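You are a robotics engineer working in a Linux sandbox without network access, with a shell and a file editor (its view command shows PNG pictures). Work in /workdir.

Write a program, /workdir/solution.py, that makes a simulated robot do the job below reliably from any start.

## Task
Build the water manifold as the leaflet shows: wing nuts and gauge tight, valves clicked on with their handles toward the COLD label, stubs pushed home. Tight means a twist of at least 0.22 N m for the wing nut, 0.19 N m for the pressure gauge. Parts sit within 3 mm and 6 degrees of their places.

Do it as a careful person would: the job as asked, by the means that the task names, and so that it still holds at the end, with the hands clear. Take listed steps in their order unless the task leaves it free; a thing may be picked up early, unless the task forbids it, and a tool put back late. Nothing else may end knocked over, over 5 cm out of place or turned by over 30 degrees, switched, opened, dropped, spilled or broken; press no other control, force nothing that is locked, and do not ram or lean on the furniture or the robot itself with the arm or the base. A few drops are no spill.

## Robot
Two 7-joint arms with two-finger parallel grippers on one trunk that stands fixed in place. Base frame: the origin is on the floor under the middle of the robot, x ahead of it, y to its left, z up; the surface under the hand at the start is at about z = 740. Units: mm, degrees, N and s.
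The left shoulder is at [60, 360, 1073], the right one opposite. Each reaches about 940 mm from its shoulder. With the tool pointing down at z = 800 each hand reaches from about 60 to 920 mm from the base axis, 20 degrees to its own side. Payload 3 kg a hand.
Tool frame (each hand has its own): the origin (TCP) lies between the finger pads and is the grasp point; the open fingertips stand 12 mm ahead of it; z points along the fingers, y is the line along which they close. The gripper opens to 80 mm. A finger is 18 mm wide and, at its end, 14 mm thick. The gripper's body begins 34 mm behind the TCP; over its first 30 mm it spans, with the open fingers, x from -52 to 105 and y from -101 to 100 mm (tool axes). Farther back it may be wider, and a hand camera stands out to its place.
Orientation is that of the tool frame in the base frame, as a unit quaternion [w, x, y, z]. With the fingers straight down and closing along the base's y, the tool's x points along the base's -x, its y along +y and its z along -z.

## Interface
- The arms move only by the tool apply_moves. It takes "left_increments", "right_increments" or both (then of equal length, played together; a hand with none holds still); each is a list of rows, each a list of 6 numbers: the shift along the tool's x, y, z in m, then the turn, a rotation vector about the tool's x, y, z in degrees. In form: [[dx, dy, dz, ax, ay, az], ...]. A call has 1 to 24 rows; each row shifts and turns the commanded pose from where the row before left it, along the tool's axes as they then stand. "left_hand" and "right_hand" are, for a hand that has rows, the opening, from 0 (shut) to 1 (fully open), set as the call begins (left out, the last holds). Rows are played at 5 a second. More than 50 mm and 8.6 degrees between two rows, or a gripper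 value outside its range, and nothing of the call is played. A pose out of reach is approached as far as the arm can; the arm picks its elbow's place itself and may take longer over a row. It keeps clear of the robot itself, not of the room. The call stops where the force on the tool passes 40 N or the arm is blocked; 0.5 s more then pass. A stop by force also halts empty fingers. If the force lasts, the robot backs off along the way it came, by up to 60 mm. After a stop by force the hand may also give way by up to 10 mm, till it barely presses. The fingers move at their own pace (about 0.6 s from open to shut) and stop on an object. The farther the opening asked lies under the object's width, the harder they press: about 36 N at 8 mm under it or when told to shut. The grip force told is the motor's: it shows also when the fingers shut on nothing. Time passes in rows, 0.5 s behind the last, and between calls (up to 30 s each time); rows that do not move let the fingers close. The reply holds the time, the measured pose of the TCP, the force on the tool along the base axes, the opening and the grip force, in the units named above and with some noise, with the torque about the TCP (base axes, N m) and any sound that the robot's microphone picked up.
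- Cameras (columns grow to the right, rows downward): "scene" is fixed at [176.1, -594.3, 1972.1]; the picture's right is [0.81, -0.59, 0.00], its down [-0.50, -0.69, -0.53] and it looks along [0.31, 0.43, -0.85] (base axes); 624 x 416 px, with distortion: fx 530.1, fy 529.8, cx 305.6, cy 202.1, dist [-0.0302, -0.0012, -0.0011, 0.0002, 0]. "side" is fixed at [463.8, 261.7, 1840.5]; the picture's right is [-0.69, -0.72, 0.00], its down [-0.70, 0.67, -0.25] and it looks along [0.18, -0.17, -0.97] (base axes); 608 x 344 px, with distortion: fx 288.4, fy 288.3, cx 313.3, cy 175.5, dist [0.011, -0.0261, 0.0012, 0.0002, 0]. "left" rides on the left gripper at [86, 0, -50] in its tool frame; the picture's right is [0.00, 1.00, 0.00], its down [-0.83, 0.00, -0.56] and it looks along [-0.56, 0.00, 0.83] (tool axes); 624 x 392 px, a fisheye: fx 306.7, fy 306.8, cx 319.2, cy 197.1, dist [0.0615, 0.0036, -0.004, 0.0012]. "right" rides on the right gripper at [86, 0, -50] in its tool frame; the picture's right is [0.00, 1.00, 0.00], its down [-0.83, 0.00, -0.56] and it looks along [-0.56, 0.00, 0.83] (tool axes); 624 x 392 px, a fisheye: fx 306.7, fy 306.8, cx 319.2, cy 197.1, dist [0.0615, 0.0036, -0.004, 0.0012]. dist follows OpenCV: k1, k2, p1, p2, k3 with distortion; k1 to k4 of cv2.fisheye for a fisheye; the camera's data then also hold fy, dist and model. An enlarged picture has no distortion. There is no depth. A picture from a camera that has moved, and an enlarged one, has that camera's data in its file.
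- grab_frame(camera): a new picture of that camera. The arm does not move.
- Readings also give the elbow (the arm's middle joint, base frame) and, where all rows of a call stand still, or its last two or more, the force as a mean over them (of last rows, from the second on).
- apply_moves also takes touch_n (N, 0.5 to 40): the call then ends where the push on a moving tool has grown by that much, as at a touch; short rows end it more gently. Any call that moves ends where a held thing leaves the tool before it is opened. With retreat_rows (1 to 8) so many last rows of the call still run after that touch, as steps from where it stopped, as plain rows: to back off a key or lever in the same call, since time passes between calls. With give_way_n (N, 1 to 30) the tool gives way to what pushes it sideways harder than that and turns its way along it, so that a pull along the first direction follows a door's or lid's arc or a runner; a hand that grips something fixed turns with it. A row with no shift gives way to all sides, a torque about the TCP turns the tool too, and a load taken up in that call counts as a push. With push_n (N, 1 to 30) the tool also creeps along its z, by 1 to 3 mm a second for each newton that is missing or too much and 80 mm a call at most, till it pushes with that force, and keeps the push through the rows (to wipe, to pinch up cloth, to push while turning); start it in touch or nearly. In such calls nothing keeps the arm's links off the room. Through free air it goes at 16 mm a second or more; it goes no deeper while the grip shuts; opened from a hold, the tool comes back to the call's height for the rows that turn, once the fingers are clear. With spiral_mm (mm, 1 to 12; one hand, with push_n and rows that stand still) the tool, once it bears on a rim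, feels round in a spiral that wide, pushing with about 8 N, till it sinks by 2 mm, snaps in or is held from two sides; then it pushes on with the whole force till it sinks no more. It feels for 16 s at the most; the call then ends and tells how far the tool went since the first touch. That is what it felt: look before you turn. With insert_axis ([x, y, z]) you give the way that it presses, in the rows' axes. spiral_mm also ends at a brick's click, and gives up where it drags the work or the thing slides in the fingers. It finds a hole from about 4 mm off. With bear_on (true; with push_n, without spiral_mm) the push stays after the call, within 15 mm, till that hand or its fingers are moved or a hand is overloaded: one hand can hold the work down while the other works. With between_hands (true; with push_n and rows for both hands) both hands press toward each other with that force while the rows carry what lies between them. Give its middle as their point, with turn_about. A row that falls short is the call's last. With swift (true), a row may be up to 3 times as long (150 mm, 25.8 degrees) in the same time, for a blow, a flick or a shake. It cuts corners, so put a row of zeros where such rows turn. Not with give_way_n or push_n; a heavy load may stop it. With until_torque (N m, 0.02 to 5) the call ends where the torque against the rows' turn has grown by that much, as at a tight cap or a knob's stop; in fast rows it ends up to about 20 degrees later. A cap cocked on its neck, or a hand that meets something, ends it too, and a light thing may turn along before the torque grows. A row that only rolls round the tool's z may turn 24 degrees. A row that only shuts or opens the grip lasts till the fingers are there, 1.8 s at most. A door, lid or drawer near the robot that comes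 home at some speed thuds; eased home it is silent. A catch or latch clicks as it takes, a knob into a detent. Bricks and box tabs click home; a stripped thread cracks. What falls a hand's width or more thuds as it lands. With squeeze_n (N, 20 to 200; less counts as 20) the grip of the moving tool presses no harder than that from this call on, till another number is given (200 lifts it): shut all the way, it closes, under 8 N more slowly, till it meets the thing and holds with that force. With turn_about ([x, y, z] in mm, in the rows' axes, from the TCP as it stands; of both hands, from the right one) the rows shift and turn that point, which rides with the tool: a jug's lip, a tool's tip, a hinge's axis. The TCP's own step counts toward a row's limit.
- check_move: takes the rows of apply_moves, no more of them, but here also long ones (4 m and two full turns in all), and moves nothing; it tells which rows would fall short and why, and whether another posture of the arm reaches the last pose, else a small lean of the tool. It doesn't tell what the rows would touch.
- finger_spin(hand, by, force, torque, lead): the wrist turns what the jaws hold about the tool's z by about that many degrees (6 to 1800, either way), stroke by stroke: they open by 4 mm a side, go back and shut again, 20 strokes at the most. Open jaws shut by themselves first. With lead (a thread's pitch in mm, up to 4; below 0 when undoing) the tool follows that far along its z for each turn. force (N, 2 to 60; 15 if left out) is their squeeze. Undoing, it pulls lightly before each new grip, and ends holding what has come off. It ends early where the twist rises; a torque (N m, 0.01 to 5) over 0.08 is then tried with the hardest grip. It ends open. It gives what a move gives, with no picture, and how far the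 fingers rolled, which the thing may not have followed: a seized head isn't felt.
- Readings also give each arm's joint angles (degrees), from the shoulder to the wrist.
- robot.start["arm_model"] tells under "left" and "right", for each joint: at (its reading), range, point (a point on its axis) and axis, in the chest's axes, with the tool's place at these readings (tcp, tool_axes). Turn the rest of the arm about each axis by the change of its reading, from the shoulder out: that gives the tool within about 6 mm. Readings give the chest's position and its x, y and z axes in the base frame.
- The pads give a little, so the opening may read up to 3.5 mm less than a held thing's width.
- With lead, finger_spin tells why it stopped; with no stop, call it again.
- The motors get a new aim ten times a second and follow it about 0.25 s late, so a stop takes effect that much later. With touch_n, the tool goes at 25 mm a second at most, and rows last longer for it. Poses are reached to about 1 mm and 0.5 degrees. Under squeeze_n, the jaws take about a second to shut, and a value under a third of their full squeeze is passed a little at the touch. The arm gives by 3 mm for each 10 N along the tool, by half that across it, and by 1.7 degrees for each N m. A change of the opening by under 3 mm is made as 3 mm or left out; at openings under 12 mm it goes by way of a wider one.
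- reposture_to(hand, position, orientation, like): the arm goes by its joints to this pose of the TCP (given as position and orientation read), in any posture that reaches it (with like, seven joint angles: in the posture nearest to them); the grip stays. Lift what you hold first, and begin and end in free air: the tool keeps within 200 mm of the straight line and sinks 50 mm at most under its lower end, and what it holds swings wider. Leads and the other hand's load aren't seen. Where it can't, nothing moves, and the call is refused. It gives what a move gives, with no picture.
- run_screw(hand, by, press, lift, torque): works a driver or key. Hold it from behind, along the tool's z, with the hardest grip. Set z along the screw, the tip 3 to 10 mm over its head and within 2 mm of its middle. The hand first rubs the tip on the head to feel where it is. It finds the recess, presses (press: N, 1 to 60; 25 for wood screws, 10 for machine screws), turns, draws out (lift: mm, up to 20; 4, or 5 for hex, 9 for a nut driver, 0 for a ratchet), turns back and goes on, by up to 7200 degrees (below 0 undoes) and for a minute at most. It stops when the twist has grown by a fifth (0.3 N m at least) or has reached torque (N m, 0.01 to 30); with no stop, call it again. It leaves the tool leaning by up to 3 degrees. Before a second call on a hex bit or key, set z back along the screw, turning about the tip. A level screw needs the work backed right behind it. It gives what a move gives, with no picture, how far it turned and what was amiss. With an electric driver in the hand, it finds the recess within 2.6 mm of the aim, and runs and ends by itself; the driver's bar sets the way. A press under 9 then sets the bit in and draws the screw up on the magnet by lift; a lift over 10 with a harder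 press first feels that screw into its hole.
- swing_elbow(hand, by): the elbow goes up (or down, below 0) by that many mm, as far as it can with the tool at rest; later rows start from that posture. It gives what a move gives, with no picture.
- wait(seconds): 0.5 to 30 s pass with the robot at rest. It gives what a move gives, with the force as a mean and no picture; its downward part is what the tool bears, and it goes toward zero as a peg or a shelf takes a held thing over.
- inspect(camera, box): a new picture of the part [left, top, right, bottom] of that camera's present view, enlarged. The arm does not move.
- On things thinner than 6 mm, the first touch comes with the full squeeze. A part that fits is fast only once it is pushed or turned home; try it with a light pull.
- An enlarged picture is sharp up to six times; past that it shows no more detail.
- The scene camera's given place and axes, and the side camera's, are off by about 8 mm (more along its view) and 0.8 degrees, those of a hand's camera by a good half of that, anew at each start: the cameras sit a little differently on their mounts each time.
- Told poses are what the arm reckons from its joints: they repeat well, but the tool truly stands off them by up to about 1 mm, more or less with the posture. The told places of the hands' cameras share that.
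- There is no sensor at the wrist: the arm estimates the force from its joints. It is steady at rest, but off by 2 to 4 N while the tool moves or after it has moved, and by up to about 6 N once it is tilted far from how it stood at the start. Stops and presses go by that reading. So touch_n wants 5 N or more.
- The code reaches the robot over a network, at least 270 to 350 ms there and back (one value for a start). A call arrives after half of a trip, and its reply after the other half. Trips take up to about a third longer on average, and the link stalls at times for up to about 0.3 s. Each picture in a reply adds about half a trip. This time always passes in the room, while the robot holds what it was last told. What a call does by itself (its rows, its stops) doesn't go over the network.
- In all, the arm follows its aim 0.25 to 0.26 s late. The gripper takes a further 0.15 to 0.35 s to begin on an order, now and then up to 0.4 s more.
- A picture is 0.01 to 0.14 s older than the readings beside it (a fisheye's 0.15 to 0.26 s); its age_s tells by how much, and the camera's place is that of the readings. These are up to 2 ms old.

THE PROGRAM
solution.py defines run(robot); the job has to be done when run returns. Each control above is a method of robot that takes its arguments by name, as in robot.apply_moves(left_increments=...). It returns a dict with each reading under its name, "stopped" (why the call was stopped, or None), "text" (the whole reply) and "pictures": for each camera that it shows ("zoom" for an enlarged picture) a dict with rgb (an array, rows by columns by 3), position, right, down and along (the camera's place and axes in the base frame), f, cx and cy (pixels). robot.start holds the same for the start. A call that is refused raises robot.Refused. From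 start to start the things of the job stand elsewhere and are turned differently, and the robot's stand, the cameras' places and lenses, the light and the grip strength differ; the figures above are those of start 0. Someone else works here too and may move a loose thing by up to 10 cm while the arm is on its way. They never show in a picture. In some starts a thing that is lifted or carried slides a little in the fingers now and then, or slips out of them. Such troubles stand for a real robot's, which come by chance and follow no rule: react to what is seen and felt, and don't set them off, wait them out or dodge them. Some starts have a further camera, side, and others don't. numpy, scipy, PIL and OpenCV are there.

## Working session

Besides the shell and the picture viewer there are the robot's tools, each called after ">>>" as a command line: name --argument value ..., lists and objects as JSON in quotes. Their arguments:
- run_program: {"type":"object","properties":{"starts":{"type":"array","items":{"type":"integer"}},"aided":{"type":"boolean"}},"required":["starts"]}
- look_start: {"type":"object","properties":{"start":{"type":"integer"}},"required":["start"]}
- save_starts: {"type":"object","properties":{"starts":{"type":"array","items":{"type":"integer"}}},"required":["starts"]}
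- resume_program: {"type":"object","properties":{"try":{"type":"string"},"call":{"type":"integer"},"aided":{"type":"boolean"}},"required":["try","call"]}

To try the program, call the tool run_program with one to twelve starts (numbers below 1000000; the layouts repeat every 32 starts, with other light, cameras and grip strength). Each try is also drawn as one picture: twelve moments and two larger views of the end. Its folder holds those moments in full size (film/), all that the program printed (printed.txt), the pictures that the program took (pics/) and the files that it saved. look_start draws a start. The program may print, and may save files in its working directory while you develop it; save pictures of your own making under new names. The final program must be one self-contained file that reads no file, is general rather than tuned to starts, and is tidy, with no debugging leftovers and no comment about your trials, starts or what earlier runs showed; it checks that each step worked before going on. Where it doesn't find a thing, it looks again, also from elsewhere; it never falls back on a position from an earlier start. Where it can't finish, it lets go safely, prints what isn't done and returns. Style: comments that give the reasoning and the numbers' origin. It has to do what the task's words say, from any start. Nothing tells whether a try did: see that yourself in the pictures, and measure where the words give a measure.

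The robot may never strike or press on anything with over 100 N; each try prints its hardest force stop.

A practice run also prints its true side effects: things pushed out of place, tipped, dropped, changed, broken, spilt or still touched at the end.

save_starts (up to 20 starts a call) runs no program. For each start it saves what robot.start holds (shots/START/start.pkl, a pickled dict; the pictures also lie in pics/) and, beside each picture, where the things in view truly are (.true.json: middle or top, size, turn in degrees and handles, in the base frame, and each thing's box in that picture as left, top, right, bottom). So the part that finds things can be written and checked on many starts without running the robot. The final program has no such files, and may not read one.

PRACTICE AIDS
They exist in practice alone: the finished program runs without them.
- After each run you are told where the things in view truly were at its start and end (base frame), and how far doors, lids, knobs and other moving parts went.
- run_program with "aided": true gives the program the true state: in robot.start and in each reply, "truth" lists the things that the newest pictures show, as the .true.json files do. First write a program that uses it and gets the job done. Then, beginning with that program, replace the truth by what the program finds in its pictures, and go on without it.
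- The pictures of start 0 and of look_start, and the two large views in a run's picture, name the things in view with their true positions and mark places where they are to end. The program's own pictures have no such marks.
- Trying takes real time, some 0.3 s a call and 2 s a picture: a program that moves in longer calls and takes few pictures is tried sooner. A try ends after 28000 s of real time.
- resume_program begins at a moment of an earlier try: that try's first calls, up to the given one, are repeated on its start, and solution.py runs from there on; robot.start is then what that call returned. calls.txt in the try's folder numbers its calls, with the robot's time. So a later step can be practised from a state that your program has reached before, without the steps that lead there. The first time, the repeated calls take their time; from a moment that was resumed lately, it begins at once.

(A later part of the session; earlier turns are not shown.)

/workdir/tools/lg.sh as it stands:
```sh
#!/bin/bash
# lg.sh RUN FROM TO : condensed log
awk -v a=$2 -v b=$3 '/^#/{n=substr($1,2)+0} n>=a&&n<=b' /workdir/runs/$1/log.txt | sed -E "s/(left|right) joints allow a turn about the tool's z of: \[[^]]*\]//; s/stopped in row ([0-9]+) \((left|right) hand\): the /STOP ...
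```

>>> run_program --starts '[0,5,10,18]'

```text
start 0: the program ran to its end; ended at 323 s after 128 calls; force stops 0; side effects: none; picture: runs/028_start0/film.png
truly, at the start (base frame, mm): manifold backboard middle [674.0, 66.0, 775.0], turned -88.0 degrees; cold manifold middle [543.0, 60.0, 761.0], turned -89.0 degrees; pipe stub middle [791.0, -182.0, 793.0], turned -60.0 degrees; pipe stub middle [837.0, -261.0, 793.0], turned -60.0 degrees; pipe stub middle [860.0, -301.0, 793.0], turned -60.0 degrees; hot manifold middle [826.0, 18.0, 761.0], turned -90.0 degrees; pipe stub middle [814.0, -222.0, 793.0], turned -60.0 degrees; pipe stub middle [883.0, -341.0, 793.0], turned -60.0 degrees; clamp strap middle [710.0, -346.0, 748.0], turned -15.0 degrees; clamp strap middle [621.0, -190.0, 748.0], turned 159.0 degrees; shutoff valve middle [516.0, 479.0, 756.0], turned 155.0 degrees; shutoff valve middle [595.0, 335.0, 760.0], turned -38.0 degrees; shutoff valve middle [587.0, 397.0, 761.0], turned -108.0 degrees; shutoff valve middle [819.0, 250.0, 751.0], turned -90.0 degrees; shutoff valve middle [516.0, 390.0, 751.0], turned 115.0 degrees; wing nut middle [516.0, -286.0, 749.0], turned -37.0 degrees
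truly, at the end (base frame, mm): manifold backboard middle [674.0, 66.0, 775.0], turned -88.0 degrees; cold manifold middle [633.0, 53.0, 785.0], turned -88.0 degrees; pipe stub middle [791.0, -182.0, 793.0], turned -60.0 degrees; pipe stub middle [630.0, 140.0, 873.0], turned -33.0 degrees; pipe stub middle [860.0, -301.0, 793.0], turned -60.0 degrees; hot manifold middle [826.0, 18.0, 761.0], turned -90.0 degrees; pipe stub middle [814.0, -222.0, 793.0], turned -60.0 degrees; pipe stub middle [883.0, -341.0, 793.0], turned -60.0 degrees; clamp strap middle [710.0, -346.0, 748.0], turned -15.0 degrees; clamp strap middle [621.0, -190.0, 748.0], turned 159.0 degrees; shutoff valve middle [516.0, 479.0, 756.0], turned 155.0 degrees; shutoff valve middle [595.0, 335.0, 761.0], turned -38.0 degrees; shutoff valve middle [624.0, 141.0, 820.0], turned -99.0 degrees; shutoff valve middle [819.0, 250.0, 751.0], turned -90.0 degrees; shutoff valve middle [516.0, 390.0, 751.0], turned 115.0 degrees; wing nut middle [516.0, -286.0, 749.0], turned -37.0 degrees
seated q 0.45 [-0.3 -0.6  1.7 -0.6  0.3  0.4]
seated q 0.48 [ 0.  -0.3  0.  -0.4 -0.  -1.9]
turned q 0.46 [ -0.1  -0.3   0.6   0.3  -0.3 -10.2]
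turned q 0.40 [ 1.1 -1.5 -1.9 -1.6 -1.1  6.4]
end t 323 calls 128 setbacks 0 done 3/17

start 5: the program ran to its end; ended at 294 s after 110 calls; force stops 0; side effects: none; picture: runs/028_start5/film.png
truly, at the start (base frame, mm): manifold backboard middle [616.0, -44.0, 775.0], turned -91.0 degrees; cold manifold middle [751.0, -59.0, 761.0], turned -90.0 degrees; pipe stub middle [709.0, -260.0, 793.0], turned -92.0 degrees; pipe stub middle [705.0, -352.0, 793.0], turned -92.0 degrees; pipe stub middle [703.0, -398.0, 793.0], turned -92.0 degrees; hot manifold middle [799.0, 101.0, 761.0], turned -89.0 degrees; pipe stub middle [707.0, -306.0, 793.0], turned -92.0 degrees; pipe stub middle [701.0, -444.0, 793.0], turned -92.0 degrees; clamp strap middle [852.0, -475.0, 748.0], turned -23.0 degrees; clamp strap middle [501.0, -270.0, 748.0], turned 63.0 degrees; shutoff valve middle [651.0, 356.0, 751.0], turned -135.0 degrees; shutoff valve middle [445.0, -12.0, 751.0], turned 113.0 degrees; shutoff valve middle [551.0, 441.0, 751.0], turned 2.0 degrees; shutoff valve middle [472.0, 276.0, 751.0], turned 94.0 degrees; shutoff valve middle [458.0, 42.0, 751.0], turned 93.0 degrees; wing nut middle [591.0, -508.0, 749.0], turned -175.0 degrees
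truly, at the end (base frame, mm): manifold backboard middle [616.0, -44.0, 775.0], turned -91.0 degrees; cold manifold middle [751.0, -59.0, 761.0], turned -90.0 degrees; pipe stub middle [709.0, -260.0, 793.0], turned -92.0 degrees; pipe stub middle [705.0, -352.0, 793.0], turned -92.0 degrees; pipe stub middle [703.0, -398.0, 793.0], turned -92.0 degrees; hot manifold middle [658.0, -56.0, 785.0], turned -91.0 degrees; pipe stub middle [707.0, -306.0, 793.0], turned -92.0 degrees; pipe stub middle [701.0, -444.0, 793.0], turned -92.0 degrees; clamp strap middle [852.0, -475.0, 748.0], turned -23.0 degrees; clamp strap middle [501.0, -270.0, 748.0], turned 63.0 degrees; shutoff valve middle [651.0, 356.0, 751.0], turned -135.0 degrees; shutoff valve middle [445.0, -12.0, 751.0], turned 113.0 degrees; shutoff valve middle [551.0, 441.0, 751.0], turned 2.0 degrees; shutoff valve middle [472.0, 276.0, 751.0], turned 94.0 degrees; shutoff valve middle [458.0, 42.0, 751.0], turned 93.0 degrees; wing nut middle [591.0, -508.0, 749.0], turned -175.0 degrees
at call 37 t 108 Setback: no way to bring the hot valve 1
at call 62 t 160 Setback: no way to bring the hot valve 1
at call 86 t 226 Setback: no way to bring the hot valve 1
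at call 110 t 293 ABORT no way to bring the hot valve 1
end t 293 calls 110 setbacks 4 done 1/17

start 10: the program ran to its end; ended at 143 s after 68 calls; force stops 5, the hardest at 40 N; side effects: none; picture: runs/028_start10/film.png
truly, at the start (base frame, mm): manifold backboard middle [600.0, 0.0, 775.0], turned -90.0 degrees; cold manifold middle [747.0, -12.0, 761.0], turned -91.0 degrees; pipe stub middle [617.0, -221.0, 793.0], turned -71.0 degrees; pipe stub middle [647.0, -308.0, 793.0], turned -71.0 degrees; pipe stub middle [661.0, -352.0, 793.0], turned -71.0 degrees; hot manifold middle [829.0, 5.0, 761.0], turned -100.0 degrees; pipe stub middle [632.0, -264.0, 793.0], turned -71.0 degrees; pipe stub middle [676.0, -395.0, 793.0], turned -71.0 degrees; clamp strap middle [475.0, -46.0, 748.0], turned -4.0 degrees; clamp strap middle [491.0, -412.0, 748.0], turned 70.0 degrees; shutoff valve middle [498.0, 365.0, 753.0], turned -137.0 degrees; shutoff valve middle [574.0, 298.0, 761.0], turned -75.0 degrees; shutoff valve middle [752.0, 362.0, 751.0], turned 55.0 degrees; shutoff valve middle [437.0, 97.0, 751.0], turned -179.0 degrees; shutoff valve middle [476.0, 437.0, 751.0], turned -58.0 degrees; wing nut middle [391.0, -317.0, 749.0], turned 28.0 degrees
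truly, at the end (base frame, mm): manifold backboard middle [600.0, 0.0, 775.0], turned -90.0 degrees; cold manifold middle [747.0, -12.0, 761.0], turned -91.0 degrees; pipe stub middle [617.0, -221.0, 793.0], turned -71.0 degrees; pipe stub middle [647.0, -308.0, 793.0], turned -71.0 degrees; pipe stub middle [661.0, -352.0, 793.0], turned -71.0 degrees; hot manifold middle [829.0, 5.0, 761.0], turned -100.0 degrees; pipe stub middle [632.0, -264.0, 793.0], turned -71.0 degrees; pipe stub middle [676.0, -395.0, 793.0], turned -71.0 degrees; clamp strap middle [475.0, -46.0, 748.0], turned -4.0 degrees; clamp strap middle [498.0, -406.0, 748.0], turned 67.0 degrees; shutoff valve middle [498.0, 365.0, 753.0], turned -137.0 degrees; shutoff valve middle [574.0, 298.0, 761.0], turned -75.0 degrees; shutoff valve middle [752.0, 362.0, 751.0], turned 55.0 degrees; shutoff valve middle [437.0, 97.0, 751.0], turned -179.0 degrees; shutoff valve middle [476.0, 437.0, 751.0], turned -58.0 degrees; wing nut middle [391.0, -317.0, 749.0], turned 28.0 degrees
   strap q 0.71 moved [-0.2  1.6 -1.4  0.1 -0.   0. ] asked [0. 0. 0.]
0 4 50   strap q 0.69 moved [-0.3 -2.9 -0.1  0.  -0.  -0. ] asked [-20.5 -56.4  -0. ]
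   strap q 0.71 moved [-0.2  0.3  0.1 -0.  -0.  -0. ] asked [0. 0. 0.]
0 8 50   strap q 0.71 moved [ 8.  21.2 -0.3 -0.  -0.  -2.1] asked [17. 47.  0.]
   strap q 0.55 moved [ 0.2  0.5 -0.3 -0.   0.1  0.1] asked [0. 0. 0.]
-30 6 50   strap q 0.71 moved [ -8.3 -24.    0.   -0.   -0.   -0.1] asked [-15.  -37.1  -0. ]
   strap q 0.70 moved [-0.5 -0.3  0.4  0.1 -0.1 -0. ] asked [0. 0. 0.]
0 6 0   strap q 0.69 moved [ 8.  11.8  0.2 -0.   0.  -0.9] asked [11.2 27.8  0. ]
end t 142 calls 68 setbacks 0 done 0/17

start 18: the program ran to its end; ended at 131 s after 57 calls; force stops 0; side effects: none; picture: runs/028_start18/film.png
truly, at the start (base frame, mm): manifold backboard middle [582.0, -63.0, 775.0], turned -98.0 degrees; cold manifold middle [793.0, -21.0, 761.0], turned -87.0 degrees; pipe stub middle [764.0, -266.0, 793.0], turned -87.0 degrees; pipe stub middle [768.0, -358.0, 793.0], turned -87.0 degrees; pipe stub middle [771.0, -404.0, 793.0], turned -87.0 degrees; hot manifold middle [857.0, -9.0, 761.0], turned -93.0 degrees; pipe stub middle [766.0, -312.0, 793.0], turned -87.0 degrees; pipe stub middle [773.0, -450.0, 793.0], turned -87.0 degrees; clamp strap middle [729.0, -48.0, 748.0], turned 167.0 degrees; clamp strap middle [895.0, -324.0, 748.0], turned -171.0 degrees; shutoff valve middle [605.0, 384.0, 763.0], turned 60.0 degrees; shutoff valve middle [734.0, 357.0, 751.0], turned 159.0 degrees; shutoff valve middle [850.0, 220.0, 751.0], turned 146.0 degrees; shutoff valve middle [562.0, 272.0, 753.0], turned -26.0 degrees; shutoff valve middle [677.0, 428.0, 751.0], turned 83.0 degrees; wing nut middle [672.0, -455.0, 749.0], turned 113.0 degrees
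truly, at the end (base frame, mm): manifold backboard middle [582.0, -63.0, 775.0], turned -98.0 degrees; cold manifold middle [793.0, -21.0, 761.0], turned -87.0 degrees; pipe stub middle [764.0, -266.0, 793.0], turned -87.0 degrees; pipe stub middle [768.0, -358.0, 793.0], turned -86.0 degrees; pipe stub middle [771.0, -404.0, 793.0], turned -87.0 degrees; hot manifold middle [857.0, -9.0, 761.0], turned -93.0 degrees; pipe stub middle [766.0, -312.0, 793.0], turned -87.0 degrees; pipe stub middle [773.0, -450.0, 793.0], turned -87.0 degrees; clamp strap middle [729.0, -48.0, 748.0], turned 167.0 degrees; clamp strap middle [935.0, -318.0, 748.0], turned -178.0 degrees; shutoff valve middle [605.0, 384.0, 763.0], turned 60.0 degrees; shutoff valve middle [734.0, 357.0, 751.0], turned 159.0 degrees; shutoff valve middle [850.0, 220.0, 751.0], turned 146.0 degrees; shutoff valve middle [562.0, 272.0, 753.0], turned -26.0 degrees; shutoff valve middle [677.0, 428.0, 751.0], turned 83.0 degrees; wing nut middle [672.0, -455.0, 749.0], turned 113.0 degrees
   strap q 0.65 moved [-9.8  2.9 -8.5 -3.  16.6  0.1] asked [0. 0. 0.]
25 6 50   strap q 0.87 moved [  9.   -2.5   8.4   3.  -16.6  -0. ] asked [-39.5  -6.1  -0. ]
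   strap q 0.36 moved [-11.5   9.2 -15.8 -12.5  15.1   2.1] asked [0. 0. 0.]
25 12 50   strap q 0.81 moved [ 13.2  -9.   15.7  12.5 -15.   -1.9] asked [-19.8  -3.1  -0. ]
   strap q 0.65 moved [-0.4  0.  -0.1 -0.  -0.   0. ] asked [0. 0. 0.]
35 4 0   strap q 0.65 moved [38.3  5.3  0.1 -0.  -0.  -7. ] asked [39.5  6.2  0. ]
end t 130 calls 57 setbacks 0 done 0/17
```

```bash
cd /workdir; Q=1 tools/lg.sh 028_start10 20 50 | cut -c1-260; grep -A1 swing_elbow runs/028_start*/log.txt | sed -E "s/(left|right) joints allow.*//" | cut -c1-220 | grep -v "^--" | head -24
```

```text
#21 t 42.5 r n14 d392 a91 hand: 1.0 p [ 805.1 -462.8 1081.8] F [ 2.1 -0.7 -1.9] Mz -0.08 o 79.9 q [-13, 28, 6, 82, -5, 54, -175] 
 leaflet [1000.4 -8.3 895.3] tilt 0
 hot manifold [828.9 4 761.3] tilt 0
 cold manifold [747.2 -13 761.4] tilt 1
 board [599.6 -1 775.5] tilt 0
 peg board [569.9 319.2 749.4] tilt 0
 gauge stand [687 279.1 749.4] tilt 0
 blue stub [ 616.7 -221.7 793.8] tilt 0
 red stub [ 675.7 -396.3 794.3] tilt 0
 blue stub [ 661 -352.8 793.8] tilt 0
 blue stub [ 646.3 -309.1 793.5] tilt 0
 red stub [ 631.5 -265.3 793.9] tilt 0
 strap [474.5 -47.1 748.3] tilt 0
 strap [ 490.5 -413.1 750.1] tilt 0
 blue valve [573.1 298 760.8] tilt 92
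 red valve [436.6 96.7 751.3] tilt 92
 red valve [475.3 437.3 751 ] tilt 92
 blue valve [752.2 361.3 751.1] tilt 92
 blue valve [497.3 364.1 752.9] tilt 90
 gauge [694.1 190.1 774.7] tilt 150
 wing nut [ 390.2 -317.6 749.6] tilt 90
 wing nut [ 844.6 -239.2 749.4] tilt 90
 rack [ 646.1 -308.9 756.5] tilt 0
 missing [] mounts [array([-1.9, -1 , -9.4, 0 , -0.5, 0.1]), array([ 3.2, -3.7, -1.6, -0.2, -0.1, 0 ])]
#23 cpu 38.8 t 74.0 swing_elbowr n1 d0 a0 by: 150 p [ 805.1 -462.8 1081.5] F [ 1.9 -1 -1.9] Mz -0.08 o 79.9 q [-13, 28, 6, 82, -5, 54, -175] right hand out of reach, approached as far as the arm can: 
 swing off aim [ 0.2 -0.3 -0.1 0.2 0.1 0 ] [278.1, -400.0, 1312.9]
#24 t 75.2 swing_elbowl n1 d0 a0 by: 150 p [ 420.6 559.9 1050.1] F [-0.1 -1.1 0.8] Mz -0.15 o 79.9 q [-24, -22, -5, 145, -3, 57, -27] left hand out of reach, approached as far as the arm can: row 1
 swing off aim [ 0.6 -0.1 0.1 0.3 0.1 -0.2] [17.0, 349.1, 1397.0]
#25 t 78.8 r n14 d420 a101 hand: 0.62 p [ 491.4 -411.4 827 ] F [ 3 -0.4 0 ] Mz -0.14 o 50.0 q [0, 11, -6, 150, 5, 20, -80] 
 fit strap (10, 5) q 0.50 [ -0.1 1.6 -0.4 -11.2 4.1 0.1]
 fit strap (6, 3) q 0.71 [-0.1 0 0.5 0 -0.1 -0.1]
 strap q 0.71 moved [-0.2 1.6 -1.4 0.1 0 0 ] asked [0 0 0.]
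#27 t 80.4 swing_elbowr n1 d0 a0 by: 150 p [ 491.4 -411.4 827 ] F [ 3.1 -0.9 0.1] Mz -0.14 o 50.0 q [0, 11, -6, 150, 5, 20, -80] right hand out of reach, approached as far as the arm can: row 1
 swing off aim [ 0.2 -0.6 0.1 0.1 0.1 -0.1] [199.9, -368.1, 1367.9]
#28 t 84.6 r n8 d63 a0 touch_n: 5 p [ 490.3 -413 768.4] F [ 0.3 -2.7 1.3] Mz -0.13 o 50.0 q [0, 22, -5, 147, 9, 12, -84] STOP8 force
#29 t 86.0 r n3 d0 a0 p [ 490.4 -412.9 768.4] F [ 0.3 -2.8 1.2] Mz -0.13 o 50.0 q [0, 22, -5, 147, 9, 12, -84] 
#30 t 87.4 r n3 d0 a0 push_n: 4, insert_axis: [-0.0, -0.01, 1.0] p [ 490.4 -412.9 768.3] F [-0.2 -2.7 3.6] Mz -0.13 o 50.0 q [0, 22, -5, 148, 9, 11, -84] 
#31 t 88.8 r n5 d30 a0 push_n: 4, insert_axis: [0.0, -0.0, 1.0] p [ 486.1 -424.1 768.1] F [ 0.3 -0.7 -0.2] Mz -0.02 o 50.0 q [-2, 21, -5, 148, 9, 11, -85] STOP4 force on the tool passed its limit at 4
#32 t 90.0 r n5 d30 a0 push_n: 4, insert_axis: [0.0, -0.0, 1.0] p [ 486 -426.2 768 ] F [ 0.1 -0.9 0.2] Mz -0.08 o 50.0 q [-2, 21, -5, 148, 9, 11, -86] STOP2 force on the tool passed its limit at 40 N 
#33 t 91.0 r n1 d15 a0 p [ 485.7 -425.8 782.9] F [ 1.4 0.3 -0.9] Mz -0.16 o 50.0 q [-1, 19, -6, 149, 8, 13, -85] 
#34 t 92.6 r n4 d44 a0 hand: 1.0 p [ 485.8 -426.5 827.3] F [ 1.2 -1.7 -1.5] Mz -0.19 o 79.9 q [0, 10, -8, 150, 5, 20, -82] 
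 fit strap (10, 5) q 0.01 [ 2.2 0.6 3.1 -3.8 7 1.1]
 fit strap (10, 5) q 0.06 [ 1.1 0.2 -0.2 14.4 -16.9 -5.5]
 fit strap (10, 5) q 0.47 [ -0.2 -2.6 0.9 -11.1 3.9 -0.1]
 fit strap (6, 3) q 0.69 [-0.1 -0.3 0.5 0.1 -0.1 0.1]
 strap q 0.69 moved [-0.3 -2.9 -0.1 0 0 0 ] asked [-20.5 -56.4 0 ]
#36 t 94.7 r n3 d12 a0 hand: 0.62 p [ 490.2 -414 827.5] F [-0.3 -1.1 -0.6] Mz -0.19 o 50.0 q [2, 11, -8, 150, 4, 20, -80] 
 fit strap (10, 5) q 0.48 [ -0.1 0.5 1 -11.2 4 0 ]
 fit strap (6, 3) q 0.71 [-0.1 -0.1 0.6 0.1 -0.1 0 ]
 strap q 0.71 moved [-0.2 0.3 0.1 0 0 0 ] asked [0 0 0.]
#38 t 96.3 swing_elbowr n1 d0 a0 by: 150 p [ 490.2 -414.1 827.5] F [-0.3 -0.8 -0.7] Mz -0.17 o 50.0 q [2, 11, -8, 150, 4, 20, -80] right hand out of reach, approached as far as the arm can: row 1
 swing off aim [ 0.4 -0.6 0.3 0.2 0 0 ] [198.8, -368.1, 1368.1]
#39 t 100.5 r n8 d63 a0 touch_n: 5 p [ 490.6 -414.5 768.2] F [-0.2 0.1 0.4] Mz -0.04 o 50.0 q [-1, 22, -4, 147, 8, 11, -83] STOP8 force
#40 t 101.9 r n3 d0 a0 p [ 490.6 -414.5 768.2] F [0 0.3 0.5] Mz -0.03 o 50.0 q [-1, 22, -4, 147, 8, 11, -83] 
#41 t 103.3 r n3 d0 a0 push_n: 8, insert_axis: [0.0, -0.0, 1.0] p [ 491.5 -414.8 768.1] F [-1.5 -2.4 7.2] Mz 0.03 o 50.0 q [-1, 22, -4, 147, 8, 11, -83] 
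#42 t 105.1 r n5 d25 a0 push_n: 8, insert_axis: [0.0, -0.0, 1.0] p [ 497.6 -398 768.2] F [ 1.9 -2.1 0.9] Mz 0.04 o 50.0 q [1, 22, -4, 146, 8, 12, -81] STOP5 force on the tool passed its limit at 40 N 
#43 t 106.6 r n5 d25 a0 push_n: 8, insert_axis: [0.0, -0.0, 1.0] p [ 501.5 -389.3 768 ] F [ 1.7 -2 -1.2] Mz 0.04 o 50.0 q [2, 22, -4, 146, 8, 12, -80] STOP4 force on the tool passed its limit at 40 N 
#44 t 107.6 r n1 d15 a0 p [ 501.2 -389.9 782.7] F [ 2 0.3 -0.3] Mz 0.06 o 50.0 q [2, 20, -5, 147, 7, 14, -79] 
#45 t 109.2 r n4 d44 a0 hand: 1.0 p [ 501.5 -389.7 827.1] F [ 1.6 -0.3 0.5] Mz -0.15 o 79.9 q [4, 12, -7, 148, 4, 20, -77] 
 fit strap (10, 5) q 0.14 [ 0.1 -6.5 -1.2 -10.3 4.4 -1.6]
 fit strap (10, 5) q 0.71 [-0.6 -2.3 -0.2 0.2 -0.6 -2.4]
 fit strap (6, 3) q 0.71 [ 0.1 -0.1 0.3 0 -0.1 0.3]
 strap q 0.71 moved [ 8 21.2 -0.3 0 0 -2.1] asked [17 47 0.]
#47 t 111.6 r n5 d8 a30 hand: 0.62 p [ 497.4 -395.1 830.6] F [ 0.7 0.8 -1.1] Mz 0.11 o 50.0 q [23, 16, -20, 139, -32, 44, -38] 
 fit strap (10, 5) q 0.62 [ 0.6 1.8 -0.1 12.3 -5.6 -0.6]
 fit strap (6, 3) q 0.55 [-0.5 -1.2 0 0 0 0.8]
 strap q 0.55 moved [ 0.2 0.5 -0.3 0 0.1 0.1] asked [0 0 0.]
#49 t 113.3 swing_elbowr n1 d0 a0 by: 150 p [ 497.4 -395 830.5] F [ 0.7 0.6 -1.3] Mz 0.09 o 50.0 q [23, 16, -20, 139, -32, 44, -38] right hand out of reach, approached as far as the arm can: row 1
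 swing off aim [ 0.4 0 0 0.1 0 0 ] [221.8, -322.0, 1353.9]
#50 t 117.4 r n8 d64 a0 touch_n: 5 p [ 498 -393.8 771.3] F [1.7 0.7 0.3] Mz -0.06 o 50.0 q [22, 26, -19, 137, -32, 37, -35] STOP8 force
runs/028_start0/log.txt:#40 cpu 0.3 t 113.4 swing_elbowl n1 d0 a0 {'by': 150} p [632.2  63.  843.6] F [-2.2 -1.  -1. ] Mz -0.13 o 37.8 q [13, 35, 16, 105, -14, 42, -51] left hand out of reach, approached as far as the ar
runs/028_start0/log.txt-   swing off aim [-0.  -0.2 -0.1  0.1  0.1 -0. ] [296.0, 282.8, 1284.9]
runs/028_start0/log.txt:#41 cpu 0.0 t 114.5 swing_elbowr n1 d0 a0 {'by': 150} p [ 419.5 -561.  1050.8] F [0.  0.8 0.5] Mz 0.01 o 80.0 q [-25, -22, -4, 145, -2, 57, -28] right hand out of reach, approached as far as the a
runs/028_start0/log.txt-   swing off aim [-0.5 -1.   0.8 -0.1  0.1 -0.1] [17.9, -346.2, 1397.1]
runs/028_start0/log.txt:#82 cpu 0.0 t 218.5 swing_elbowl n1 d0 a0 {'by': 150} p [629.7 139.5 886.1] F [-1.7 -0.5 -1.5] Mz 0.01 o 33.9 q [16, 25, 6, 114, -4, 42, -42] left hand out of reach, approached as far as the arm c
runs/028_start0/log.txt-   swing off aim [-0.1 -0.7 -0.7  0.2  0.1 -0.1] [257.0, 296.0, 1325.0]
runs/028_start10/log.txt:#23 cpu 38.8 t 74.0 swing_elbowr n1 d0 a0 {'by': 150} p [ 805.1 -462.8 1081.5] F [ 1.9 -1.  -1.9] Mz -0.08 o 79.9 q [-13, 28, 6, 82, -5, 54, -175] right hand out of reach, approached as far as th
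runs/028_start10/log.txt-   swing off aim [ 0.2 -0.3 -0.1  0.2  0.1 -0. ] [278.1, -400.0, 1312.9]
runs/028_start10/log.txt:#24 cpu 0.0 t 75.2 swing_elbowl n1 d0 a0 {'by': 150} p [ 420.6  559.9 1050.1] F [-0.1 -1.1  0.8] Mz -0.15 o 79.9 q [-24, -22, -5, 145, -3, 57, -27] left hand out of reach, approached as far as th
runs/028_start10/log.txt-   swing off aim [ 0.6 -0.1  0.1  0.3  0.1 -0.2] [17.0, 349.1, 1397.0]
runs/028_start10/log.txt:#27 cpu 0.1 t 80.4 swing_elbowr n1 d0 a0 {'by': 150} p [ 491.4 -411.4  827. ] F [ 3.1 -0.9  0.1] Mz -0.14 o 50.0 q [0, 11, -6, 150, 5, 20, -80] right hand out of reach, approached as far as the a
runs/028_start10/log.txt-   swing off aim [ 0.2 -0.6  0.1  0.1  0.1 -0.1] [199.9, -368.1, 1367.9]
runs/028_start10/log.txt:#38 cpu 0.1 t 96.3 swing_elbowr n1 d0 a0 {'by': 150} p [ 490.2 -414.1  827.5] F [-0.3 -0.8 -0.7] Mz -0.17 o 50.0 q [2, 11, -8, 150, 4, 20, -80] right hand out of reach, approached as far as the a
runs/028_start10/log.txt-   swing off aim [ 0.4 -0.6  0.3  0.2 -0.   0. ] [198.8, -368.1, 1368.1]
runs/028_start10/log.txt:#49 cpu 0.1 t 113.3 swing_elbowr n1 d0 a0 {'by': 150} p [ 497.4 -395.   830.5] F [ 0.7  0.6 -1.3] Mz 0.09 o 50.0 q [23, 16, -20, 139, -32, 44, -38] right hand out of reach, approached as far as t
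runs/028_start10/log.txt-   swing off aim [ 0.4 -0.   0.   0.1  0.  -0. ] [221.8, -322.0, 1353.9]
runs/028_start10/log.txt:#60 cpu 0.1 t 130.2 swing_elbowr n1 d0 a0 {'by': 150} p [ 489.8 -416.8  827.4] F [ 0.8 -0.9 -2.5] Mz -0.03 o 0.0 q [1, 11, -8, 150, 4, 19, -79] right hand out of reach, approached as far as the a
runs/028_start10/log.txt-   swing off aim [ 0.3 -0.5  0.2  0.2  0.  -0.1] [198.9, -367.9, 1368.0]
runs/028_start18/log.txt:#23 cpu 34.1 t 75.7 swing_elbowr n1 d0 a0 {'by': 150} p [ 805.4 -462.4 1081. ] F [-1.1  0.5  1.3] Mz 0.16 o 79.9 q [-14, 28, 8, 82, -6, 54, -175] right hand out of reach, approached as far as the
runs/028_start18/log.txt-   swing off aim [-0.7 -0.6 -0.4  0.   0.1  0.1] [278.1, -403.0, 1312.1]
runs/028_start18/log.txt:#24 cpu 0.0 t 76.8 swing_elbowl n1 d0 a0 {'by': 150} p [ 419.5  558.8 1050.8] F [ 0.2  0.  -0.7] Mz 0.01 o 79.9 q [-15, -23, -13, 145, -6, 58, -24] left hand out of reach, approached as far as th
runs/028_start18/log.txt-   swing off aim [-0.5 -1.2  0.8 -0.   0.1  0. ] [6.9, 366.0, 1395.0]
runs/028_start18/log.txt:#27 cpu 0.1 t 81.6 swing_elbowr n1 d0 a0 {'by': 150} p [ 897.6 -324.   829.4] F [-0.5  1.  -0.1] Mz -0.18 o 50.0 q [-6, 63, 12, 66, -14, 28, -181] right hand out of reach, approached as far as th
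runs/028_start18/log.txt-   swing off aim [-0.5 -0.8 -0.3 -0.  -0.  -0.1] [377.9, -376.9, 1147.0]
```

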